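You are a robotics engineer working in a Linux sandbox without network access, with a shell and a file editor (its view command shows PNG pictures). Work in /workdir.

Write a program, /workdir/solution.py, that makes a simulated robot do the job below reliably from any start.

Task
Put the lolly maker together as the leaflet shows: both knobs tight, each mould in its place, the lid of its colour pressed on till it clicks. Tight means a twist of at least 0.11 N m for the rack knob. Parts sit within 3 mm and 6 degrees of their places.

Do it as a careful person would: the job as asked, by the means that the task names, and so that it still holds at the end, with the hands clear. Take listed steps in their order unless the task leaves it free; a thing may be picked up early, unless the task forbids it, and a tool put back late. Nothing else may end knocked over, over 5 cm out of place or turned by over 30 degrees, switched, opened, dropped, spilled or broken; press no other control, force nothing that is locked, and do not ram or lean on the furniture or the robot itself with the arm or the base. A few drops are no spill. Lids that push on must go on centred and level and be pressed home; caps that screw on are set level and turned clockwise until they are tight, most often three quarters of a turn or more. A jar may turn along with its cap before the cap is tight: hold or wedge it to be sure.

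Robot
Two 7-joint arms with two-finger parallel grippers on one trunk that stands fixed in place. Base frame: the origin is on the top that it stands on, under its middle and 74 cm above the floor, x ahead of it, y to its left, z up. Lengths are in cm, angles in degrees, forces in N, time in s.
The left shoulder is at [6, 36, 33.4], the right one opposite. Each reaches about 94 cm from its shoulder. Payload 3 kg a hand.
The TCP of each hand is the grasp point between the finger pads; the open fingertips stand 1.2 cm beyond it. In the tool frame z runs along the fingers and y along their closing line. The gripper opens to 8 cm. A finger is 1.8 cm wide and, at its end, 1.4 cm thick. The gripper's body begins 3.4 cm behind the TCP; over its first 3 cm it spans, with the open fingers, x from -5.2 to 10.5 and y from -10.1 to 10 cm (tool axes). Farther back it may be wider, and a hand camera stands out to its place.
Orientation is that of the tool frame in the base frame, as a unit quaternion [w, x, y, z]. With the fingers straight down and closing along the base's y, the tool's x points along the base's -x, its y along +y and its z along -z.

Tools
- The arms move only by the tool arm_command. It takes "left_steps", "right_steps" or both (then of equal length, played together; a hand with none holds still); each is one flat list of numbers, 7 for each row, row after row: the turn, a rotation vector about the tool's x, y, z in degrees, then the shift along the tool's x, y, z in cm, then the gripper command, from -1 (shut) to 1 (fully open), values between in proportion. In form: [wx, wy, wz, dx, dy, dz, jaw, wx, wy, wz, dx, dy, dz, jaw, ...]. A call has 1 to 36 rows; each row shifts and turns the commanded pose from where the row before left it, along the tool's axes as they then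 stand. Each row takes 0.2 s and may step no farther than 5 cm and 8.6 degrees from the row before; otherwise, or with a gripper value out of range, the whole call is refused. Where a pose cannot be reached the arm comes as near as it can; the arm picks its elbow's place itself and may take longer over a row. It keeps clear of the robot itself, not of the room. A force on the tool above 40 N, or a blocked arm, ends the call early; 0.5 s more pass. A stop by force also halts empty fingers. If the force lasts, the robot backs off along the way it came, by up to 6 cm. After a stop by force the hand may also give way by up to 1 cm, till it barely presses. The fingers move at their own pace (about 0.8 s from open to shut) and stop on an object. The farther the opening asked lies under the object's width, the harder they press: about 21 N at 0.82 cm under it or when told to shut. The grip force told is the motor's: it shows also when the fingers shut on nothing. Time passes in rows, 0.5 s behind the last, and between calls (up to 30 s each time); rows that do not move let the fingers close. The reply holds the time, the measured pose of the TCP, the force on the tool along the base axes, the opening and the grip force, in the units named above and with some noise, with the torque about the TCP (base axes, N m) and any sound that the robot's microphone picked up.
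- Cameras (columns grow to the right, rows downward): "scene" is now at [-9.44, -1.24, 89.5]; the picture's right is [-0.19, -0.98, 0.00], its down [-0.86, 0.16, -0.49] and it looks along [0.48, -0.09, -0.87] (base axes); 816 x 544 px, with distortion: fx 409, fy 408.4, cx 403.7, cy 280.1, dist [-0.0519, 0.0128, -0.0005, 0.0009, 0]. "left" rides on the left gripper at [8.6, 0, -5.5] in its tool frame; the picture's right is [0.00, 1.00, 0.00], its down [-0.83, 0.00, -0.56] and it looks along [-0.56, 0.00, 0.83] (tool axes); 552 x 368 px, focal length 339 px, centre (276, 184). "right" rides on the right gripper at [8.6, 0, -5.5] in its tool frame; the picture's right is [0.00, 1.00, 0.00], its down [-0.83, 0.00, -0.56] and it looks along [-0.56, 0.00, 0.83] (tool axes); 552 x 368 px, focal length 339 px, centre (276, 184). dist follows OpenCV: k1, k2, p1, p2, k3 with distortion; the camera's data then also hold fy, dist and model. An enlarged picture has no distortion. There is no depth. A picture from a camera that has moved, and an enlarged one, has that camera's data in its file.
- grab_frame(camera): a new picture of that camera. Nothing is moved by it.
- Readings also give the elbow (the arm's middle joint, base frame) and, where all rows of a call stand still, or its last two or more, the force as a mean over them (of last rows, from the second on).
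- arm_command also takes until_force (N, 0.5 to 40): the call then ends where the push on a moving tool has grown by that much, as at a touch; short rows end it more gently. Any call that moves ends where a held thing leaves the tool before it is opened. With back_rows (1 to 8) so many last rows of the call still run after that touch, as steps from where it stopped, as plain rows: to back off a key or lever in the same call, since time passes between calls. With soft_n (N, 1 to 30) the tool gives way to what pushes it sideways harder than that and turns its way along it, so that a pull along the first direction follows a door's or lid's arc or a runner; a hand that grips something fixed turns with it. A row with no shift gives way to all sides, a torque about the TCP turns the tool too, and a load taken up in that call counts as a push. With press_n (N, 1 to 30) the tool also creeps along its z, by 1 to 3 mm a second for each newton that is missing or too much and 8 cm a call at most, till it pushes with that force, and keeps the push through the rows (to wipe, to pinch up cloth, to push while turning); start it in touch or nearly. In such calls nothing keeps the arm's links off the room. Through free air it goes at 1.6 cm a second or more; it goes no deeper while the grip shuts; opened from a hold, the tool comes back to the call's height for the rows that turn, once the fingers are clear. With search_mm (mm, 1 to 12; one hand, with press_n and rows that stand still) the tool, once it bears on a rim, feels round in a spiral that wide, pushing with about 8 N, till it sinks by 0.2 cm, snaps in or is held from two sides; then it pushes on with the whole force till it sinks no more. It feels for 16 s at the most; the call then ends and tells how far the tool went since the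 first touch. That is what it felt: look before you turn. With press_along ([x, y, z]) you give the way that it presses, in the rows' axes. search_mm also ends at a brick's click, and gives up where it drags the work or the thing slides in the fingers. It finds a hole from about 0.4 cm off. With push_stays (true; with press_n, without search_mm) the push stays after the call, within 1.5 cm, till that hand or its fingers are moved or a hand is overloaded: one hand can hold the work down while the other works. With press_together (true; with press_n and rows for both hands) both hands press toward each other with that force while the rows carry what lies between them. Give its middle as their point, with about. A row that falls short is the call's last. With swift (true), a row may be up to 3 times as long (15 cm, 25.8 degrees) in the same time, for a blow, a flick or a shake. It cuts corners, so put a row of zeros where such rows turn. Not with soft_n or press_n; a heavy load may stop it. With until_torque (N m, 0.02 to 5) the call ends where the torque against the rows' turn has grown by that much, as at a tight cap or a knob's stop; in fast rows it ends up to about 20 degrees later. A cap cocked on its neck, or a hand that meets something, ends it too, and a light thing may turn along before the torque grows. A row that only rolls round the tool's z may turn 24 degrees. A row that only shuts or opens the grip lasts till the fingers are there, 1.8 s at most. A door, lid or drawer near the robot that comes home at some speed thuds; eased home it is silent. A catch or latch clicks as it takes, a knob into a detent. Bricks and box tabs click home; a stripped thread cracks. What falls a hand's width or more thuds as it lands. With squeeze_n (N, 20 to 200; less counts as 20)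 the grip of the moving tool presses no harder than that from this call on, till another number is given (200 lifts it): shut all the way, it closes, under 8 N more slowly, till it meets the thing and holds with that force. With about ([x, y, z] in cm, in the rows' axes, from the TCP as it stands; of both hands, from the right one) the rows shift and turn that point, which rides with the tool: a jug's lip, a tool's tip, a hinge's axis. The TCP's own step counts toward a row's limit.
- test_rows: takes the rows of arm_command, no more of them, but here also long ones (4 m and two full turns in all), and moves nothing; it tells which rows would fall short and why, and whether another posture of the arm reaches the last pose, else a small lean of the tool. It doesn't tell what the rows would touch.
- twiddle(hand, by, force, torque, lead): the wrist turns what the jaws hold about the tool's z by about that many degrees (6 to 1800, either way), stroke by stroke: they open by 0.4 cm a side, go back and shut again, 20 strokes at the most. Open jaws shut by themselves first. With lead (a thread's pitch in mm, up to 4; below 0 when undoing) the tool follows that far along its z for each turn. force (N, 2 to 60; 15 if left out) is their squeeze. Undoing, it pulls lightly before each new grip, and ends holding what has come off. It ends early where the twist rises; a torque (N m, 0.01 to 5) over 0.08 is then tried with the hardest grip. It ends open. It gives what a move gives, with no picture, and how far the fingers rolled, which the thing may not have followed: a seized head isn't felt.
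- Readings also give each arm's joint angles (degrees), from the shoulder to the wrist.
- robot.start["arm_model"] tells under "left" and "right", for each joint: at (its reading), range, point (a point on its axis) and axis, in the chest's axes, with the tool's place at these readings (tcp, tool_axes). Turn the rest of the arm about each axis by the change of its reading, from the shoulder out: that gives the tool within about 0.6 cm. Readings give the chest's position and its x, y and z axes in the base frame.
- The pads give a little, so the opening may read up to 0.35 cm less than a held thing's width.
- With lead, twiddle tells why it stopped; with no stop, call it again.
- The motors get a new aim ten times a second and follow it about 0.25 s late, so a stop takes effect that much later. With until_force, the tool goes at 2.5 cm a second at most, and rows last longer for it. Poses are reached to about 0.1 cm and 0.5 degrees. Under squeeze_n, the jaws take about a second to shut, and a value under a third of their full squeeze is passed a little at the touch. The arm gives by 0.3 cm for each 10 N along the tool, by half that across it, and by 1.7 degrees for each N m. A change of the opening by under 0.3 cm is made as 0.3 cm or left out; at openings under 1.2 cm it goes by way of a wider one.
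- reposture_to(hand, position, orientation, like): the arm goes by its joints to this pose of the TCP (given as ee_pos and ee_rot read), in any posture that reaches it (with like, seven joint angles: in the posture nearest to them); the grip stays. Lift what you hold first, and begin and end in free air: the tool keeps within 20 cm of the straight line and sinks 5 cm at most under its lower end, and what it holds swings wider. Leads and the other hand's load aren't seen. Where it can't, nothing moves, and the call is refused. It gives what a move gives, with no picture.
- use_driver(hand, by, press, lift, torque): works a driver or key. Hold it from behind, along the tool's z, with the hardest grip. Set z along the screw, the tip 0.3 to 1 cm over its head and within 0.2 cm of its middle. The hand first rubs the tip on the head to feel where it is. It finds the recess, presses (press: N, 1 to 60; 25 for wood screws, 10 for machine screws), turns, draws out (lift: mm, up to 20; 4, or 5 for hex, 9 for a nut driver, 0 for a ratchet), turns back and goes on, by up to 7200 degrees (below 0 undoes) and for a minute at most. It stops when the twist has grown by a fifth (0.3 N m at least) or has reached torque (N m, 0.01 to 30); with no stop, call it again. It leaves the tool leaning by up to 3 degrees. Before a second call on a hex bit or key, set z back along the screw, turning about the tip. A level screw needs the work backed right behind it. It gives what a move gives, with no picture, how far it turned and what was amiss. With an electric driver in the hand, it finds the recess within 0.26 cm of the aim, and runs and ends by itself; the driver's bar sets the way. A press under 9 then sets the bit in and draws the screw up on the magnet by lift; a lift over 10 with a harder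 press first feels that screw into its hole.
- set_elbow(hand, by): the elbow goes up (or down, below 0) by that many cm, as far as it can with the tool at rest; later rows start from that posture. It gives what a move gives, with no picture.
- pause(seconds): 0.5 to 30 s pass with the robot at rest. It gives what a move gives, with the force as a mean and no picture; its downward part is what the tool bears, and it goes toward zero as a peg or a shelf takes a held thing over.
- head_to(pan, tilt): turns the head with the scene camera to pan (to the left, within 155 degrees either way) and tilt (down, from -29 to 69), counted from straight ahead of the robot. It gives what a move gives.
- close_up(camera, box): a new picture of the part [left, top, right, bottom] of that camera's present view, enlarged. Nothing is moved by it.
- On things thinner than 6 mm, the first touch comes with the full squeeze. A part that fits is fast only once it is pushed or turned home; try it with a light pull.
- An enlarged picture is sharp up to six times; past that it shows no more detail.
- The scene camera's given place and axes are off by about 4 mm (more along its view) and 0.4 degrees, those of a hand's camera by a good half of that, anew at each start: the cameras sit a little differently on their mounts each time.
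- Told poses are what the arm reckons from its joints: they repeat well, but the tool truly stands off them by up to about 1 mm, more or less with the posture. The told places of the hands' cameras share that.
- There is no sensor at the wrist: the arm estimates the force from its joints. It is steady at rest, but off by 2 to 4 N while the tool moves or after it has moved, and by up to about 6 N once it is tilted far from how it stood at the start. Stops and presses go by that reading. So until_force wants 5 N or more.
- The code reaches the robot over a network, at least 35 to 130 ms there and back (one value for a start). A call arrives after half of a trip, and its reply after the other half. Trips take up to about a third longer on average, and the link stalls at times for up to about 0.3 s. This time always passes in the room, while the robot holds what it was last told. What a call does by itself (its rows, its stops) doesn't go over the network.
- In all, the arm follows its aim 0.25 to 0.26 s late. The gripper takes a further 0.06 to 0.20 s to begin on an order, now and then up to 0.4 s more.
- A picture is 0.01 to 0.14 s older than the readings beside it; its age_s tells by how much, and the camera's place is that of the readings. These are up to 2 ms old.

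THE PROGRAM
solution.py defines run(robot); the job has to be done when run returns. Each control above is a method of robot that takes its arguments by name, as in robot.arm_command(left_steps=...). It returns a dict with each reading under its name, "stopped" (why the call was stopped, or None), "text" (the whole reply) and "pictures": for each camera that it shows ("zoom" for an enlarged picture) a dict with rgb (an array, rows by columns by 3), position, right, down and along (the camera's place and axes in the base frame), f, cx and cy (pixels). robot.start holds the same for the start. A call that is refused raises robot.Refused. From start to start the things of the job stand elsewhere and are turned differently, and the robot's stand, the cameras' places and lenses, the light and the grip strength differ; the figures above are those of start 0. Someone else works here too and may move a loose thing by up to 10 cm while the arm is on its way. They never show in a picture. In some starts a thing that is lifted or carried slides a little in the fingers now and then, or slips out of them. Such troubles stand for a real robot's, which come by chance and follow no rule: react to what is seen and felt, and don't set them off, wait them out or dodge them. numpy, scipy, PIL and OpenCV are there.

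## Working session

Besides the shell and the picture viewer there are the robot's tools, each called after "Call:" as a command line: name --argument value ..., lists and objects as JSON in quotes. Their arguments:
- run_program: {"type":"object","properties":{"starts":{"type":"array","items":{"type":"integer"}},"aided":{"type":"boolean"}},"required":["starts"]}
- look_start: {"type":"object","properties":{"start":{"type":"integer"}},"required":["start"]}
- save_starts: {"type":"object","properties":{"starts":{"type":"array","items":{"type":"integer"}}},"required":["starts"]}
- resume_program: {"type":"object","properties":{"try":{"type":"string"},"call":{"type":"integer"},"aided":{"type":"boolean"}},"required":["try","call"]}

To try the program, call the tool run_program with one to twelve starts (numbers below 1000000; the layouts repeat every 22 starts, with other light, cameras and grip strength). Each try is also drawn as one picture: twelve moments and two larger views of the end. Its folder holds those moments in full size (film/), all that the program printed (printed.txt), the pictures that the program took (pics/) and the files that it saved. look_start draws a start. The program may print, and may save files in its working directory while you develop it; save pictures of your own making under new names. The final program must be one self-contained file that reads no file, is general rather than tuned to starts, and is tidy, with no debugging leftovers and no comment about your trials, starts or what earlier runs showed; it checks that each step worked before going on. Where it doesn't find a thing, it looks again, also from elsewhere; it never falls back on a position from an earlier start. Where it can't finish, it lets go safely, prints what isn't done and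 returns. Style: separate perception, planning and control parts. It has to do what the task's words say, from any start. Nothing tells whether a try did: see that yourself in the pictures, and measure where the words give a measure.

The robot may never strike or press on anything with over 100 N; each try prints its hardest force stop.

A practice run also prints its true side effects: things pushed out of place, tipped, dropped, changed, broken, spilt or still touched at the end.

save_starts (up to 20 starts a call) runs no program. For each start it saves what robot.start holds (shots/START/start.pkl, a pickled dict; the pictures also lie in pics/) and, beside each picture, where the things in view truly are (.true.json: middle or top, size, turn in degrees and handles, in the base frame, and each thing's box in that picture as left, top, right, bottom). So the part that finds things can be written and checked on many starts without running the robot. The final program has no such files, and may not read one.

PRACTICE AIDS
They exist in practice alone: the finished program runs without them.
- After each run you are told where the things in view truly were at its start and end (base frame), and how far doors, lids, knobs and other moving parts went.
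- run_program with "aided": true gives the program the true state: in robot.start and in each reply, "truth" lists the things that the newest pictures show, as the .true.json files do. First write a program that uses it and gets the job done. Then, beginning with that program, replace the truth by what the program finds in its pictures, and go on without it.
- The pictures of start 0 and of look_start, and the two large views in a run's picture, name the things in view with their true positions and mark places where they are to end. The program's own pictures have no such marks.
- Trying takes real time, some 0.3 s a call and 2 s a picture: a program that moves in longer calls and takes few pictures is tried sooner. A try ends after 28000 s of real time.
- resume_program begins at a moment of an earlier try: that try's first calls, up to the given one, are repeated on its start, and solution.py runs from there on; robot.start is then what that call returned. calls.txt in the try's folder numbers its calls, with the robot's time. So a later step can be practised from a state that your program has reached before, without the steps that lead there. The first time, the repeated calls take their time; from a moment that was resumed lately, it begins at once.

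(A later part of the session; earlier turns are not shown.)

```bash
cd /workdir && cat src/00_base.py src/05_things.py
```

```text
"""Puts the lolly maker together: rack, two knobs, six moulds, six lids.

Lengths are in cm, angles in degrees and forces in N, in the robot's base frame.
The file has five parts: geometry, perception, planning, control and the job.
"""
import copy
import itertools
from dataclasses import dataclass, field, replace
from functools import cached_property

import cv2
import numpy as np
from scipy import ndimage
from scipy.linalg import block_diag
from scipy.spatial.transform import Rotation

# ======================================================================
# Geometry
# ======================================================================

X, Y, Z = np.eye(3)
HANDS = ("left", "right")


class Trouble(Exception):
    """A step did not work; the caller may look again and retry."""


MISHAPS = (Trouble, ValueError, IndexError, cv2.error)    # the latter come of pictures that show too little


def vec(*values):
    return np.array(values, float)


def norm(v):
    return np.linalg.norm(v, axis=-1)


def unit(v):
    return v / np.maximum(norm(v), 1e-9)[..., None]


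def turn(axis, degrees):
    return Rotation.from_rotvec(np.multiply(axis, degrees), degrees=True).as_matrix()


def rotvec(rot):
    return Rotation.from_matrix(rot).as_rotvec(degrees=True)


def angle_between(a, b):
    return np.degrees(np.arccos(np.clip(np.sum(unit(a) * unit(b), -1), -1, 1)))


def swing(a, b):
    """The shortest rotation that takes direction a to direction b."""
    return turn(unit(np.cross(a, b) + 1e-9 * X), angle_between(a, b))


def direction(heading, tilt=90.0):
    """The unit vector that leans from the vertical by tilt, toward heading."""
    return turn(Z, heading) @ turn(Y, tilt) @ Z


def heading_of(v):
    return np.degrees(np.arctan2(v[1], v[0]))


class Pose:
    """A rigid placement: position p and rotation matrix R."""

    def __init__(self, p=(0, 0, 0), R=np.eye(3)):
        self.p, self.R = np.array(p, float), np.array(R, float)

    def __matmul__(self, other):
        return Pose(self.p + self.R @ other.p, self.R @ other.R)

    def __call__(self, points):
        return np.asarray(points) @ self.R.T + self.p

    def local(self, points):
        return (np.asarray(points) - self.p) @ self.R

    def inverse(self):
        return Pose(-self.R.T @ self.p, self.R.T)

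    def shifted(self, by):
        return Pose(self.p + by, self.R)

    @property
    def axis(self):
        return self.R[:, 2]

    @property
    def yaw(self):
        return heading_of(self.R[:, 0])

    @property
    def tilt(self):
        return angle_between(self.axis, Z)


def flat_pose(x, y, z, yaw):
    return Pose((x, y, z), turn(Z, yaw))


def axis_pose(p, axis):
    """The pose with its z along the axis and its y level."""
    return Pose(p, turn(Z, heading_of(axis)) @ turn(Y, angle_between(axis, Z)))


def pointing_down(yaw, pitch=0.0):
    """Tool rotation with the fingers down and the hand's camera looking toward yaw."""
    return turn(Z, yaw) @ np.diag([-1.0, 1.0, -1.0]) @ turn(Y, pitch)


class Solid:
    @cached_property
    def bounds(self):
        corners = self.corners()
        return corners.min(0), corners.max(0)


class Box(Solid):
    def __init__(self, pose, half):
        self.pose, self.half = pose, np.array(half, float)
        self.reach = norm(self.half)

    def moved(self, by):
        return Box(by @ self.pose, self.half)

    def distance(self, points):
        over = np.abs(self.pose.local(points)) - self.half
        return norm(np.maximum(over, 0)) + np.minimum(over.max(-1), 0)

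    def corners(self):
        return self.pose(np.array(list(itertools.product((-1, 1), repeat=3))) * self.half)

    def surface(self, spacing):
        ticks = [np.linspace(-h, h, int(np.ceil(2 * h / spacing)) + 1) for h in self.half]
        grid = np.stack(np.meshgrid(*ticks), -1).reshape(-1, 3)
        return self.pose(grid[(np.abs(grid) > self.half - 1e-6).any(1)])


class Cone(Solid):
    """A truncated cone along its pose's z, from (z0, r0) to (z1, r1)."""

    def __init__(self, pose, z0, r0, z1, r1):
        self.pose, self.ends = pose, (z0, r0, z1, r1)
        self.reach = np.hypot(max(abs(z0), abs(z1)), max(r0, r1))

    def moved(self, by):
        return Cone(by @ self.pose, *self.ends)

    def distance(self, points):
        z0, r0, z1, r1 = self.ends
        q = self.pose.local(points)
        side = norm(q[..., :2]) - np.interp(q[..., 2], (z0, z1), (r0, r1))
        end = np.maximum(z0 - q[..., 2], q[..., 2] - z1)
        return np.hypot(np.maximum(side, 0), np.maximum(end, 0)) + np.minimum(np.maximum(side, end), 0)

    def corners(self, count=24):
        z0, r0, z1, r1 = self.ends
        return self.pose(np.vstack([circle(r0, z0, count), circle(r1, z1, count)]))

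    def surface(self, spacing):
        z0, r0, z1, r1 = self.ends
        rings = np.linspace((r0, z0), (r1, z1), int((z1 - z0) / spacing) + 2)
        return self.pose(np.vstack([circle(r, z, int(7 * r / spacing) + 4) for r, z in rings]))


def circle(radius, z, count, centre=(0, 0)):
    a = np.arange(count) * 2 * np.pi / count
    return np.stack([centre[0] + radius * np.cos(a), centre[1] + radius * np.sin(a), np.full(count, z)], 1)


def box_between(low, high):
    low, high = vec(*low), vec(*high)
    return Box(Pose((low + high) / 2), np.abs(high - low) / 2)


def distance_to(solids, points, limit=12.0):
    """Signed distance from each point to the nearest of the solids, up to the limit."""
    flat = np.reshape(points, (-1, 3))
    best, low, high = np.full(len(flat), float(limit)), flat.min(0), flat.max(0)
    x, y, z = flat.T.copy()
    for solid in solids:
        start, end = solid.bounds[0] - limit, solid.bounds[1] + limit
        if (start < high).all() and (end > low).all():
            near = np.flatnonzero((z < end[2]) & (x > start[0]) & (x < end[0]) & (y > start[1]) & (y < end[1]))
            best[near] = np.minimum(best[near], solid.distance(flat[near]))
    return best.reshape(np.shape(points)[:-1])


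# The gripper, in its tool frame.
CAMERA_AT = vec(8.6, 0, -5.5)
CAMERA_PITCH = 34.16
FINGERTIP = 1.2
EMPTY = 0.12    # an opening under this holds nothing
HAND_BODY = [
    box_between((-2.0, -10.1, -3.4), (2.0, 10.1, -12.0)),
    box_between((-5.2, -1.5, -4.5), (-2.0, 1.5, -8.1)),
    Box(Pose((8.9, 0, -6.75), turn(Y, -CAMERA_PITCH)), (1.2, 1.5, 1.2)),
    Box(Pose((5.1, 0, -8.4), turn(Y, -22)), (3.0, 0.5, 0.5)),
]


def finger_boxes(gap):
    return [box_between((-x, side * (gap / 2 + inner), z0), (x, side * (gap / 2 + outer), z1))
            for side in (-1, 1)
            for x, inner, outer, z0, z1 in ((0.9, 0.0, 1.45, FINGERTIP, -0.6),
                                            (1.0, 0.8, 1.95, -0.75, -1.5),
                                            (1.05, 1.1, 2.55, -1.7, -3.4))]


def hand_boxes(tool, gap, body=True):
    return [box.moved(tool) for box in finger_boxes(gap) + HAND_BODY * body]


# The things of the job, each in its own frame.
HOME = Pose()
COLOURS = ("red", "yellow", "green")
PLATE_TOP, POST_TOP, STUD_TOP, RACK_THICK = 0.8, 4.0, 6.0, 0.8
RACK_TOP = POST_TOP + RACK_THICK
STUDS = [(-10.8, 0.0), (10.8, 0.0)]
SEATS = [(x, y) for y in (2.9, -2.9) for x in (-5.6, 0.0, 5.6)]
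BORE = 1.66
MOULD_HEIGHT, KNOB_HEIGHT, KNOB_CHAMFER, HANDLE_TOP, STICK_END = 6.6, 1.5, 0.3, 3.4, -4.8
TRAY_TOP, TRAY_HALF, TRAY_RIM, HOLDER_TOP = 0.8, vec(13.5, 13.0), 0.8, 5.6
CLUTTER_TOP = HOLDER_TOP + HANDLE_TOP + 0.8
LEAFLET_SIZE, LEAFLET_LEAN = (42.0, 29.7), 30.0
LEAFLET_FACE = Pose((0, 0, 0.5), turn(X, 90 - LEAFLET_LEAN))


def upright_at(x, y):
    return Pose((x, y, 0))


SOLIDS = {
    "mould": [Cone(HOME, 0, 1.3, MOULD_HEIGHT, 1.75)],
    "lid": [Cone(HOME, 0.4, 0.73, HANDLE_TOP, 0.73), Cone(HOME, 0, 2.1, 0.4, 2.1), Cone(HOME, -0.6, 1.42, 0, 1.52),
            box_between((-0.5, -0.2, STICK_END), (0.5, 0.2, -0.6))],
    "knob": [Cone(HOME, KNOB_CHAMFER, 1.31, KNOB_HEIGHT, 1.31), Cone(HOME, 0, 0.75, KNOB_CHAMFER, 1.31)],
    "rack": [box_between((-8.4, -5.4, 0), (8.4, 5.4, RACK_THICK)), box_between((-10.8, -1.2, 0), (10.8, 1.2, RACK_THICK)),
             *(Cone(upright_at(*at), 0, 1.34, RACK_THICK, 1.34) for at in STUDS)],
    "stand": [box_between((-12.5, -5.8, 0), (12.5, 5.8, PLATE_TOP)),
              *(Cone(upright_at(*at), PLATE_TOP, 1.1, POST_TOP, 0.9) for at in STUDS),
              *(Cone(upright_at(*at), POST_TOP, 0.3, STUD_TOP, 0.3) for at in STUDS)],
    "tray": [box_between((*-TRAY_HALF, 0), (*TRAY_HALF, TRAY_TOP))],
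    "holders": [box_between((-10.0, y - 1.6, TRAY_TOP), (10.0, y + 1.6, HOLDER_TOP)) for y in (0.0, 7.5)],
    "leaflet": [box_between((-21.0, 0, -0.4), (21.0, 29.7, 0)).moved(LEAFLET_FACE),
                box_between((-21.0, 0, 0), (21.0, 18.8, 0.5)), box_between((-15.0, 8.0, 0), (15.0, 17.0, 14.0))],
}
SKIN = {kind: np.vstack([solid.surface(0.6) for solid in SOLIDS[kind]]) for kind in ("mould", "lid", "knob", "rack")}
MIDDLE = {"mould": MOULD_HEIGHT / 2, "lid": -0.7, "knob": KNOB_HEIGHT / 2}


@dataclass(eq=False)
class Thing:
    kind: str
    colour: str
    pose: Pose
    views: tuple = ()    # the views in which it was found
    fast: bool = False    # screwed tight, or clicked on

    @property
    def solids(self):
        return [solid.moved(self.pose) for solid in SOLIDS[self.kind]]

    @property
    def centre(self):
        return self.pose((0, 0, MIDDLE.get(self.kind, 0)))

    def at(self, pose):
        return replace(self, pose=pose)

    def __str__(self):
        return f"{self.colour} {self.kind}" if self.colour in COLOURS else self.kind


def solids_of(things):
    return [solid for thing in things for solid in thing.solids]
```

```bash
cd /workdir && cat src/10_views.py src/15_world.py
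```

```text
# ======================================================================
# Perception: pictures and outlines
# ======================================================================

CAMERA_IN_TOOL = Pose(CAMERA_AT, turn(Y, -CAMERA_PITCH) @ turn(Z, 90))
TABLE_TINT = vec(0.885, 1.0, 0.865)


def ramp(value, start, end):
    return np.clip((value - start) / (end - start), 0, 1)


def to_hsv(rgb):
    hue, sat, val = cv2.split(cv2.cvtColor(rgb, cv2.COLOR_RGB2HSV))
    return np.where(hue > 300, hue - 360, hue), sat, val


def table_tint(rgb, tint):
    """The commonest colour near the given tint of the table's green, or None if little of it shows."""
    pixels = cv2.resize(rgb, None, fx=0.25, fy=0.25, interpolation=cv2.INTER_AREA).reshape(-1, 3) + 1.0
    tints = (pixels / pixels[:, 1:2])[(pixels[:, 1] > 45) & (pixels[:, 0] + pixels[:, 2] < 1.89 * pixels[:, 1])
                                      & (pixels[:, 0] < 1.04 * pixels[:, 1])]
    for radius in (0.25, 0.16, 0.12, 0.12):
        near = norm(tints - tint) < radius
        if near.sum() < 0.08 * len(pixels):
            return None
        tint = np.median(tints[near], 0)
    return tint


def colour_maps(rgb):
    """How surely each pixel of a white-balanced picture belongs to each material."""
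    smooth = cv2.GaussianBlur(rgb, (0, 0), 0.8)
    hue, sat, val = to_hsv(smooth)
    lit = ramp(val, 0.025, 0.06)

    def band(low, high, soft):
        return ramp(hue, low - soft, low + soft) * ramp(hue, high + soft, high - soft) * lit

    yellow = band(30, 62, 2) * ramp(hue + 14 * sat, 42.5, 46.5) * ramp(sat, 0.3, 0.45)
    table = band(62, 185, 12) * ramp(sat, 0.04, 0.08) * ramp(sat, 0.34, 0.24)
    level = np.median(val[table > 0.7]) if (table > 0.7).mean() > 0.03 else np.median(val)
    maps = {"red": band(-25, 14, 3) * ramp(sat, 0.3, 0.5),
            "yellow": yellow,
            "green": band(105, 175, 8) * ramp(sat, 0.24, 0.4),
            "blue": band(195, 245, 6) * ramp(sat, 0.24, 0.4),
            "wood": band(17, 42, 3) * ramp(sat, 0.2, 0.34) * (1 - yellow),
            "table": table,
            "bright": np.log(val + 0.03) / 0.45}
    grey = ramp(sat, 0.26, 0.18) * (1 - table)
    maps.update(grey=grey, white=grey * ramp(val / level, 1.0, 1.2), slate=grey * ramp(val / level, 1.3, 1.1),
                paper=1 - table)
    return {name: value.astype(np.float32) for name, value in maps.items()}


def sample(image, uv):
    uv = uv.astype(np.float32)
    return cv2.remap(image, uv[..., 0], uv[..., 1], cv2.INTER_LINEAR, borderMode=cv2.BORDER_REPLICATE)


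def told_pose(picture):
    axes = np.transpose([picture["right"], picture["down"], picture["along"]])
    return Pose(picture["position"], Rotation.from_matrix(axes).as_matrix())


@dataclass
class Camera:
    """What has been learnt about one camera in this run."""
    name: str
    slack: float
    mount: Pose = field(default_factory=Pose)
    tint: np.ndarray = field(default_factory=TABLE_TINT.copy)


class View:
    """One picture, with its camera's place and its colour maps."""

    def __init__(self, picture, camera):
        self.camera, self.told = camera, told_pose(picture)
        self.f, self.middle = picture["f"], vec(picture["cx"], picture["cy"])
        rgb = picture["rgb"]
        if picture.get("dist") is not None:
            lens = np.array([[self.f, 0, picture["cx"]], [0, picture["fy"], picture["cy"]], [0, 0, 1]])
            plain = np.array([[self.f, 0, picture["cx"]], [0, self.f, picture["cy"]], [0, 0, 1]])
            rgb = cv2.undistort(rgb, lens, np.array(picture["dist"]), None, plain)
        tint = table_tint(rgb, camera.tint) if self.f < 700 else None
        if tint is not None:
            camera.tint = tint
        self.rgb = (rgb * (TABLE_TINT / camera.tint / 255)).astype(np.float32)
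        self.maps = colour_maps(self.rgb)
        self.open = np.ones(rgb.shape[:2], np.uint8)

    @property
    def pose(self):
        return self.told @ self.camera.mount

    def project(self, points):
        q = self.pose.local(points)
        return self.middle + self.f * q[..., :2] / np.maximum(q[..., 2:], 0.5) - 0.5

    def scale(self, point):
        """Roughly, pixels to the centimetre at a point."""
        sight = self.pose.local(point)
        return self.f / max(sight[2], 0.7 * norm(sight))

    def shows(self, uv):
        height, width = self.open.shape
        u, v = np.rint(uv[..., 0]).astype(int), np.rint(uv[..., 1]).astype(int)
        inside = (u > 1) & (u < width - 2) & (v > 1) & (v < height - 2)
        return inside & (self.open[v.clip(0, height - 1), u.clip(0, width - 1)] > 0)

    def paint(self, image, corners, value):
        hull = cv2.convexHull(np.rint(self.project(corners).clip(-4000, 4000) * 8).astype(np.int32))
        cv2.fillConvexPoly(image, hull, value, shift=3)

    def mask_robot(self, boxes, centres, radii):
        """Leaves out the boxes that cover the grippers and the balls that cover the arms."""
        for box in boxes:
            corners = Box(box.pose, box.half + max(0.18, 4 / self.scale(box.pose.p))).corners()
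            if self.pose.local(corners)[:, 2].min() > 1:
                self.paint(self.open, corners, 0)
        for centre, radius in zip(centres, radii):
            sight = centre - self.pose.p
            if sight @ self.pose.axis > 1.5 * radius:
                self.paint(self.open, axis_pose(centre, sight)(circle(radius, 0, 12)), 0)

    def on_level(self, uv, z):
        """Where the rays through these pixels reach the height z."""
        rays = np.column_stack([(uv + 0.5 - self.middle) / self.f, np.ones(len(uv))]) @ self.pose.R.T
        return self.pose.p + rays * (z - self.pose.p[2]) / np.minimum(rays[:, 2:], -0.05)

    def silhouette(self, solids):
        image = np.zeros(self.open.shape, np.uint8)
        for solid in solids:
            self.paint(image, solid.corners(), 1)
        return image


def hidden_by(solids, points, eye, ahead=0.25):
    """For which points the line to the eye, from that far ahead of them on, meets the boxes round the solids."""
    hidden = np.zeros(len(points), bool)
    middle = points.mean(0)
    spread, sight = norm(points - middle).max(), unit(eye - middle)
    for solid in solids:
        if norm(np.cross(solid.pose.p - middle, sight)) > solid.reach + spread:
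            continue
        if isinstance(solid, Cone):
            z0, r0, z1, r1 = solid.ends
            radius = 0.93 * max(r0, r1)
            solid = Box(solid.pose @ Pose((0, 0, (z0 + z1) / 2)), (radius, radius, (z1 - z0) / 2))
        start = solid.pose.local(points)
        way = unit(solid.pose.local(eye) - start) + 1e-9
        a, b = (-solid.half - start) / way, (solid.half - start) / way
        hidden |= np.maximum(np.minimum(a, b).max(1), ahead) < np.maximum(a, b).min(1)
    return hidden


class Hull:
    """The convex outline of some corners as an eye sees it."""

    def __init__(self, eye, corners):
        rays = unit(corners - eye)
        flat = rays @ axis_pose(eye, rays.mean(0)).R
        order = cv2.convexHull((flat[:, :2] / np.maximum(flat[:, 2:], 0.02)).astype(np.float32), returnPoints=False)[:, 0]
        ring = np.append(order, order[0])
        self.eye, self.corners = eye, corners[ring]
        self.normals = unit(np.cross(rays[ring[1:]], rays[ring[:-1]]))
        self.along = np.append(0, np.cumsum(norm(np.diff(self.corners, axis=0))))

    def points(self, spacing):
        at = np.arange(spacing / 2, max(self.along[-1], spacing), spacing)
        edge = (np.searchsorted(self.along, at) - 1).clip(0, len(self.normals) - 1)
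        return np.stack([np.interp(at, self.along, c) for c in self.corners.T], 1), self.normals[edge]

    def holds(self, points):
        return ((points - self.eye) @ self.normals.T < 0).all(1)


def plate_corners():
    radius = 1.8
    return np.vstack([circle(radius, PLATE_TOP, 32, (x * (12.5 - radius), y * (5.8 - radius)))
                      for x in (-1, 1) for y in (-1, 1)])


FIGURES = {kind: [solid.corners() for solid in solids] for kind, solids in SOLIDS.items()}
FIGURES.update(stand=[plate_corners()], leaflet=FIGURES["leaflet"][:2], knob=[np.vstack(FIGURES["knob"])],
               tray=[Box(Pose((0, 0, TRAY_TOP)), (*(TRAY_HALF - TRAY_RIM), 0)).corners()])
OPENINGS = {"rack": [(circle(BORE, 0.12, 32, at), circle(BORE, RACK_THICK - 0.12, 32, at)) for at in SEATS]}


def outline(thing, view):
    """Points on the thing's silhouette, and the outward directions there in the picture."""
    eye, pixel = view.pose, 1 / view.scale(thing.centre)
    hulls = [Hull(eye.p, thing.pose(corners)) for corners in FIGURES[thing.kind]]
    spacing = max(2.5 * pixel, 0.12, hulls[0].along[-1] / 200)
    found = []
    for hull in hulls:
        points, normals = hull.points(spacing)
        keep = ~np.any([other.holds(points + 1.5 * pixel * normals) for other in hulls], 0)
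        found.append((points[keep], normals[keep]))
    for rims in OPENINGS.get(thing.kind, ()):
        for rim, facing in itertools.permutations([Hull(eye.p, thing.pose(corners)) for corners in rims]):
            points, normals = rim.points(spacing)
            keep = facing.holds(points)
            found.append((points[keep], -normals[keep]))
    points, normals = map(np.vstack, zip(*found))
    return points, unit(normals @ eye.R[:, :2])


def find_edges(view, material, uv, normals, reach):
    """How far along each normal the material really ends (pixels), and whether it does."""
    step = max(0.75, reach / 12)
    count = int(reach / step) + 4
    offsets = (np.arange(-count, count) + 0.5) * step
    profile = sample(view.maps[material], uv[:, None] + offsets[:, None] * normals[:, None])
    total = np.pad(np.cumsum(profile, 1), ((0, 0), (1, 0)))
    fall = np.minimum((2 * total[:, 3:-3] - total[:, :-6] - total[:, 6:]) / 3, 1.5)
    places = np.arange(3 - count, count - 2) * step
    best = (fall * (1 - 0.45 * np.abs(places) / reach)).argmax(1)
    near = places[best][:, None] + np.arange(-3, 4) * 0.7
    change = norm(np.diff(sample(view.rgb, uv[:, None] + near[..., None] * normals[:, None]), axis=1)) ** 3 + 1e-12
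    return (change * (near[:, 1:] - 0.35)).sum(1) / change.sum(1), fall[np.arange(len(uv)), best] > 0.35


@dataclass
class Fit:
    thing: Thing
    support: float
    seen: float

    @property
    def good(self):
        return self.support > 0.6 and self.seen > 0.2


FREE, LEVEL, RESTING = (3, 3, 3, 40, 40, 40), (3, 3, 1, 0.01, 0.01, 40), (3, 3, 0.02, 0.01, 0.01, 40)
MATERIAL = {"stand": "bright", "tray": "grey", "leaflet": "paper", "holders": "wood"}


def fit(thing, views, freedom=FREE, reaches=(0.8, 0.5, 0.3, 0.2, 0.12), around=(), attached=(), learn=None,
        axes=np.eye(3)):
    """Moves a model until its outline lies on the edges in the views.

    freedom is the doubt about its start (cm along, degrees about the axes). The things around
    may hide it; attached things, given in its frame, move with it. Each view may be off by its
    camera's slack; with learn, that camera's place on its mount is solved for as well.
    """
    first = thing
    askew = [learn.slack if learn else 1.0] * 3
    doubt = np.concatenate([freedom[:3], np.radians(freedom[3:]), askew, np.radians(askew),
                            np.repeat([0.03 if learn else view.camera.slack for view in views], 2)])
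    frame = block_diag(axes, axes, np.eye(len(doubt) - 6))
    prior, state, support, seen = frame @ np.diag(doubt ** -2.0) @ frame.T, np.zeros(len(doubt)), 0.0, 0.0
    around = [(other.colour, other.solids) for other in around]
    for reach in reaches:
        rows, misses, scales, counts = [], [], [], np.zeros(2)
        pieces = [thing, *(other.at(thing.pose @ other.pose) for other in attached)]
        for (k, view), piece in itertools.product(enumerate(views), pieces):
            points, normals = outline(piece, view)
            material = MATERIAL.get(piece.kind, piece.colour)
            scale, eye = view.scale(thing.centre), view.pose
            uv = view.project(points) + state[12 + 2 * k:14 + 2 * k] * scale
            visible = view.shows(uv)
            for colour, solids in around + [(other.colour, other.solids) for other in pieces if other is not piece]:
                visible &= ~hidden_by(solids, points, eye.p, -15 if colour == material else 0.25)
            counts += visible.sum(), len(points)
            if not visible.any():
                continue
            offset, found = find_edges(view, material, uv[visible], normals[visible], max(2.5, reach * scale))
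            points, normals = points[visible][found], normals[visible][found]
            q = eye.local(points)
            slope = view.f / q[:, 2:] * np.column_stack([normals, -(normals * q[:, :2]).sum(1) / q[:, 2]])
            row = np.zeros((len(q), len(state)))
            row[:, :3] = slope @ eye.R.T
            row[:, 3:6] = np.cross(points - thing.centre, row[:, :3])
            if view.camera is learn:
                row[:, 6:12] = -np.hstack([slope, np.cross(q, slope)])
            row[:, 12 + 2 * k:14 + 2 * k] = normals * scale
            rows.append(row)
            misses.append(offset[found])
            scales.append(np.full(len(q), scale))
        if sum(map(len, rows)) < 8:
            return Fit(first, 0.0, counts[0] / max(counts[1], 1))
        rows, misses, scales = np.vstack(rows), np.concatenate(misses), np.concatenate(scales)
        step = np.zeros(len(state))
        for width in (0.6, 0.3, 0.2):
            tolerance = np.maximum(0.8, width * reach * scales)
            weight = 1 / (1 + ((misses - rows @ step) / tolerance) ** 2) ** 2 / (2 * tolerance) ** 2
            step = np.linalg.solve(rows.T @ (weight[:, None] * rows) + prior, rows.T @ (weight * misses) - prior @ state)
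        state += step
        spin = turn(step[3:6], np.degrees(1))
        thing = thing.at(Pose(thing.centre + step[:3] + spin @ (thing.pose.p - thing.centre), spin @ thing.pose.R))
        if learn:
            learn.mount = learn.mount @ Pose(step[6:9], turn(step[9:12], np.degrees(1)))
        support = (np.abs(misses - rows @ step) < np.maximum(1.3, 0.085 * scales)).sum() / counts[0]
        seen = counts[0] / counts[1]
    return Fit(thing, support, seen)


class World:
    """What is known, at present, about the things on the table."""

    def __init__(self):
        self.table = self.stand = self.leaflet = None
        self.fixtures = []    # the trays and the holders
        self.loose = []       # the rack and the parts that wait their turn
        self.mounted = []     # what has been put on the stand, in the stand's frame
        self.held = {}        # what each hand holds, in its tool frame
        self.ceiling = LEAFLET_FACE((0, LEAFLET_SIZE[1], 0))[2] + 0.8    # the arms travel above this height

    def on_stand(self, thing):
        return thing.at(self.stand.pose @ thing.pose)

    @property
    def standing(self):
        """Everything but the loose and the held things."""
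        return [thing for thing in (self.leaflet, self.stand) if thing] + self.fixtures + [*map(self.on_stand, self.mounted)]

    def others(self, thing=None):
        return [other for other in self.standing + self.loose if other is not thing]

    def in_hand(self, hand, tool):
        return self.held[hand].at(tool @ self.held[hand].pose)

    def is_on_stand(self, thing):
        return bool((np.abs(self.stand.pose.local(thing.centre))[:2] < SOLIDS["stand"][0].half[:2] + 1).all())

    def seated(self, kind, seat):
        return next((thing for thing in self.mounted if thing.kind == kind and norm(thing.pose.p - seat.p) < 2), None)

    def count(self, kind, colour=None):
        return sum(thing.kind == kind and colour in (None, thing.colour)
                   for thing in (*self.loose, *self.mounted, *self.held.values()))
```

```bash
cd /workdir && cat src/20_kin.py
```

```text
# ======================================================================
# Planning: kinematics, clearance and paths
# ======================================================================

class Chain:
    """Kinematics and outline of one arm, on batches of joint angles."""

    EASY = vec(0, 0, 0, 115, 0, 65, -20)

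    def __init__(self, model, chest):
        self.at = vec(*model["at"])
        self.low, self.high = np.array(model["range"], float).T
        self.axes = unit(np.array(model["axis"], float))
        self.points = np.array(model["point"], float) + chest
        self.tool = Pose(vec(*model["tcp"]) + chest, Rotation.from_matrix(np.transpose(model["tool_axes"])).as_matrix())
        self.cross = np.array([np.cross(np.eye(3), a) for a in self.axes])
        self.shoulder = self.points[0]
        self.link, self.centres, self.radii = map(np.array, zip(*self._outline()))

    def _outline(self):
        """Balls that cover the arm, as (link, centre, radius)."""
        p, a = self.points, self.axes
        forearm = a[4] * np.sign(a[4] @ (p[4] - p[3]))
        below_elbow = p[4] - forearm * ((p[4] - p[3]) @ forearm)
        inward = -a[5] * np.sign(a[5][1] * p[0][1])    # the arms are mirror images
        runs = [(0, p[0] * (1, 1, 0) + 5 * Z, p[0] - 12 * Z, 4, 7.5),
                (1, p[1] - 6 * a[1], p[1] + 6 * a[1], 3, 7.0),
                (2, p[1] + 0.3 * (p[2] - p[1]), p[2] + 0.2 * (p[1] - p[2]), 4, 6.8),
                (3, p[3] - 5.5 * a[3], p[3] + 5.5 * a[3], 3, 6.5),
                (4, below_elbow + 3 * forearm, below_elbow + 17 * forearm, 4, 6.5),
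                (5, p[4] - 15 * forearm + 4 * inward, p[4] + 7 * inward, 4, 5.5),
                (5, p[4] - 15 * forearm, p[4], 3, 5.3),
                (6, self.tool((0, 0, -23)), self.tool((0, 0, -15)), 3, 5.0),
                (7, self.tool((0, -7, -9.5)), self.tool((0, 7, -9.5)), 4, 4.0),
                (7, self.tool((0, -8.3, -5.3)), self.tool((0, 8.3, -5.3)), 6, 2.9),
                (7, self.tool((-3.8, 0, -6.3)), self.tool((8.9, 0, -6.8)), 2, 2.5),
                (7, self.tool((0, -4.8, -0.7)), self.tool((0, 4.8, -0.7)), 5, 2.1)]
        return [(link, centre, radius) for link, start, end, count, radius in runs
                for centre in np.linspace(start, end, count)]

    def _motions(self, q):
        """How each link has moved from the model's posture: rotations and shifts."""
        angle = np.radians(np.atleast_2d(q) - self.at)[:, :, None, None]
        own = np.eye(3) + np.sin(angle) * self.cross + (1 - np.cos(angle)) * (self.cross @ self.cross)
        rots, shifts = [np.broadcast_to(np.eye(3), own[:, 0].shape)], [np.zeros((len(own), 3))]
        for i in range(7):
            rots.append(rots[i] @ own[:, i])
            shifts.append(shifts[i] + (rots[i] - rots[i + 1]) @ self.points[i])
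        return np.stack(rots, 1), np.stack(shifts, 1)

    def tools(self, q):
        rots, shifts = self._motions(q)
        return rots[:, 7] @ self.tool.p + shifts[:, 7], rots[:, 7] @ self.tool.R

    def pose(self, q):
        p, rot = self.tools(q)
        return Pose(p[0], rot[0])

    def balls(self, q):
        rots, shifts = self._motions(q)
        return np.einsum("nbij,bj->nbi", rots[:, self.link], self.centres) + shifts[:, self.link]

    def margin(self, q):
        """Degrees to the nearest joint limit, or to the stretched elbow."""
        return np.minimum(np.minimum(q - self.low, self.high - q).min(-1), q[..., 3] - 30)

    def solve(self, p, rot, q, rounds=40, relax=0.25):
        """Inverse kinematics from the seeds q; spare freedom goes into staying off the limits."""
        q = np.array(q, float)
        low, high = self.low + 1.5, self.high - 1.5
        low[3] = 31.0
        for k in range(rounds + 1):
            rots, shifts = self._motions(q)
            tcp = rots[:, 7] @ self.tool.p + shifts[:, 7]
            twist = Rotation.from_matrix(rot @ np.swapaxes(rots[:, 7] @ self.tool.R, 1, 2)).as_rotvec()
            error = np.hstack([(p - tcp) / 30, twist])
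            if k == rounds:
                return q, (norm(error[:, :3]) < 0.002) & (norm(twist) < 0.005)
            axes = np.einsum("njab,jb->nja", rots[:, :7], self.axes)
            points = np.einsum("njab,jb->nja", rots[:, :7], self.points) + shifts[:, :7]
            jac = np.concatenate([np.cross(axes, tcp[:, None] - points) / 30, axes], 2)
            room = np.minimum(q - low, high - q)
            give = np.clip(room / 6, 0.15, 1)[:, :, None]
            push = (np.exp((low - q) / 12) - np.exp((q - high) / 12)) + np.radians(self.EASY - q) * 0.08
            push *= relax * (k < rounds - 6)
            wanted = error - np.einsum("nja,nj->na", jac, push)
            normal = np.swapaxes(jac, 1, 2) @ (give * jac) + 4e-4 * np.eye(6)
            step = (give * jac @ np.linalg.solve(normal, wanted[..., None]))[..., 0] + push
            step /= np.maximum(1, np.abs(step).max(1, keepdims=True) / 0.45)
            q = np.clip(q + np.degrees(step), low, high)

    def shifted(self, q, by):
        """The postures that carry on from q when the tool is shifted, and whether they do."""
        p, rot = self.tools(q)
        after, solved = self.solve(p + by, rot, np.atleast_2d(q), rounds=16, relax=0.03)
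        return after, solved & (np.abs(after - q).max(1) < 60)

    def seeds(self, p, rot, now):
        """Starting postures for the inverse kinematics, several for each tool pose."""
        wrist = p - 20.7 * rot[:, :, 2] - self.shoulder
        bearing = np.degrees(np.arctan2(wrist[:, 1], wrist[:, 0])) * self.axes[0][2]
        seeds = [np.tile(now, (len(p), 1))]
        for roll, swung in ((-160, 0), (-45, 0), (70, 0), (-45, 70), (-45, -70)):
            seed = np.tile(vec(0, abs(swung) / 2, swung, 115 + abs(swung) / 2, -swung / 2, 65, roll), (len(p), 1))
            seed[:, 0] = bearing - swung
            seeds.append(seed)
        return np.stack(seeds, 1)


MAST = [Cone(axis_pose((0, 0, 0), Z), 0, 6.0, 8, 6.0), Cone(axis_pose((0, 0, 0), unit(vec(-0.15, 0, 1))), 0, 5.0, 95, 5.0)]


class Space:
    """What one arm has to keep clear of while the other one stands still."""

    SPARE = vec(3, 3, 3, 3, 3, 1, 1, 0.5)    # for each link, the further room that the robot keeps from the other arm

    def __init__(self, chain, solids, ceiling, other_chain, other_q, load=None, barred=()):
        self.chain, self.solids, self.ceiling, self.barred = chain, list(solids) + MAST, ceiling, barred
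        self.other, self.other_arm = other_chain.balls(other_q), other_chain.link < 7
        self.spans = (chain.radii[:, None] + other_chain.radii
                      + np.maximum.outer(self.SPARE[chain.link], self.SPARE[other_chain.link]))
        self.load = np.zeros((0, 4)) if load is None else balls_round(load)

    def rooms(self, q, travelling=True):
        """For each posture, the least room (cm) round the arm and its height over the ceiling.

        When the arm is not travelling, the gripper and its load are left to a finer check.
        """
        chain, link = self.chain, self.chain.link
        balls, radii, arm, hand = chain.balls(q), chain.radii, (link >= 2) & (link < 7), link == 7
        wrist, shoulder, shunned = link >= 5, link <= 2, self.other_arm | travelling
        robot = np.min([self._apart(balls[:, wrist], balls[:, shoulder], radii[wrist, None] + radii[shoulder] - 0.5),
                        self._apart(balls[:, arm], self.other, self.spans[arm]),
                        self._apart(balls[:, hand], self.other[:, shunned], self.spans[hand][:, shunned])], 0)
        balls, radii = balls[:, arm | (hand & travelling)], radii[arm | (hand & travelling)]
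        if travelling:
            p, rot = chain.tools(q)
            balls = np.concatenate([balls, p[:, None] + self.load[:, :3] @ np.swapaxes(rot, 1, 2)], 1)
            radii = np.concatenate([radii, self.load[:, 3]])
        room, height = (distance_to(self.solids, balls, 14) - radii).min(1), (balls[..., 2] - radii).min(1)
        return np.array([np.min([room, robot, height], 0), height - self.ceiling * travelling])

    @staticmethod
    def _apart(a, b, spans):
        square = (a * a).sum(-1)[:, :, None] + (b * b).sum(-1)[:, None] - 2 * a @ np.swapaxes(b, 1, 2)
        return (np.sqrt(np.maximum(square, 0)) - spans).min((1, 2))

    def postures(self, poses, now, travelling=True):
        """Postures for the tool poses: for each, the index of its pose, its joint angles and its cost."""
        chain = self.chain
        p, rot = np.array([pose.p for pose in poses]), np.array([pose.R for pose in poses])
        seeds = chain.seeds(p, rot, now)
        index = np.repeat(np.arange(len(poses)), seeds.shape[1])
        q, solved = chain.solve(p[index], rot[index], seeds.reshape(-1, 7))
        _, distinct = np.unique(np.column_stack([index, np.rint(q / 25)])[solved], axis=0, return_index=True)
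        index, q = index[solved][distinct], q[solved][distinct]
        cost = self.cost(q, now, travelling) if len(q) else np.zeros(0)
        usable = np.isfinite(cost)
        return index[usable], q[usable], cost[usable]

    def cost(self, q, now, travelling=True):
        room, margin = self.rooms(q, travelling).min(0), self.chain.margin(q)
        cost = (12 / (margin + 1) + 3 / np.maximum(room, 0.1) + np.abs(q - now) @ vec(1, 1, 1, 1, 1, 1, 0.6) / 400
                + np.maximum(np.abs(q[:, [2, 4]]) - 60, 0).sum(1) / 100
                + np.maximum(q[:, 0] + q[:, 2] * np.cos(np.radians(q[:, 1])) - 30, 0) / 35
                + sum(10 * (np.abs(q - barred)[:, :5].max(1) < 22) for barred in self.barred))
        return np.where((room > 1.0) & (margin > 2.5), cost, np.inf)

    def path(self, start, goal, wanted=2.5):
        """Waypoints from one posture to another, or None."""
        ends = self.rooms(np.array([start, goal])).T - 0.2

        def is_free(a, b):
            steps = np.linspace(a, b, int(np.abs(b - a).max() / 2.5) + 2)
            eased = [end[:, None] + np.abs(steps - q).max(1) / 12 for end, q in zip(ends, (start, goal))]
            return (self.rooms(steps) >= np.minimum(wanted, np.minimum(*eased))).all()

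        if len(self.load):
            route = self._straight(start, goal, is_free)
            if route:
                return route[1:]
        route = [start, goal] if is_free(start, goal) else self._straight(start, goal, is_free)
        route = route or self._explore(start, goal, is_free)
        if route is None:
            return None
        short = [route[0]]
        while len(route) > 1:
            route = route[max(k for k in range(1, len(route)) if k == 1 or is_free(route[0], route[k])):]
            short.append(route[0])
        return short[1:]

    def _straight(self, start, goal, is_free):
        """Tries to take the tool along the straight line, then along ever higher arches."""
        ends = self.chain.tools(np.array([start, goal]))[0]
        count = int(norm(ends[1] - ends[0]) / 20 + np.abs(goal - start)[:6].max() / 70) + 1
        for rise in (0, 2, 5, 9, 14, 22):
            postures, places = np.linspace(start, goal, count + 1), np.linspace(*ends, count + 1)
            vias, _ = self.chain.shifted(postures, places + rise * Z - self.chain.tools(postures)[0])
            for route in ([start, *vias[1:-1], goal], [start, *vias, goal]):
                if all(is_free(a, b) for a, b in itertools.pairwise(route)):
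                    return route
        return None

    def _explore(self, start, goal, is_free):
        """Grows a tree of free moves from both ends until they meet."""
        random = np.random.default_rng(0)
        low = np.maximum(np.minimum(start, goal) - 45, self.chain.low + 4)
        high = np.minimum(np.maximum(start, goal) + 45, self.chain.high - 4)
        trees = [[[start]], [[goal]]]
        for k in range(800):
            grown, waiting = trees[k % 2], trees[1 - k % 2]
            aim = random.uniform(low, high)
            branch = min(grown, key=lambda b: norm(b[-1] - aim))
            new = branch[-1] + unit(aim - branch[-1]) * min(45, norm(aim - branch[-1]))
            if is_free(branch[-1], new):
                grown.append(branch + [new])
                facing = min(waiting, key=lambda b: norm(b[-1] - new))
                if is_free(new, facing[-1]):
                    return (grown[-1] + facing[::-1])[::1 if k % 2 == 0 else -1]
        return None


def balls_round(thing):
    """Balls (x, y, z, radius) that cover a held thing."""
    if thing.kind == "rack":
        balls = [(x, y, 0.4, 1.4) for x in np.linspace(-7.5, 7.5, 7) for y in np.linspace(-4.5, 4.5, 5)]
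        balls += [(*stud, 0.4, 1.5) for stud in STUDS]
    else:
        balls = [(0, 0, z, radius) for z, radius in {"mould": ((1, 1.7), (3.3, 1.8), (5.6, 2.0)), "knob": ((0.75, 1.5),),
                                                     "lid": ((-4.2, 0.8), (-2.5, 0.8), (0.2, 2.1), (2.6, 1.1))}[thing.kind]]
    balls = np.array(balls, float)
    return np.column_stack([thing.pose(balls[:, :3]), balls[:, 3]])


def viewing(target, heading, elevation, distance):
    """The tool pose at which the hand's camera looks down on the target from that distance."""
    rot = pointing_down(heading, elevation - 90 + CAMERA_PITCH)
    return Pose(target - direction(heading, 90 + elevation) * distance - rot @ CAMERA_AT, rot)


def viewpoints(target, distance, earlier, solids):
    """Tool poses for a look at the target, and a cost for each: clear lines unlike the earlier ones are cheap."""
    ways = [(heading, elevation) for heading in range(0, 360, 30) for elevation in (48, 60, 72, 86)]
    poses = [viewing(target, heading, elevation, distance) for heading, elevation in ways]
    costs = []
    for pose, (_, elevation) in zip(poses, ways):
        eye = pose(CAMERA_AT)
        apart = min([angle_between(eye - target, view.pose.p - target) for view in earlier], default=90)
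        costs.append(abs(elevation - 64) / 15 + max(50 - apart, 0) / 8
                     + 8 * hidden_by(solids, target + circle(0.8, 0.5, 4), eye).mean())
    return poses, np.array(costs)
```

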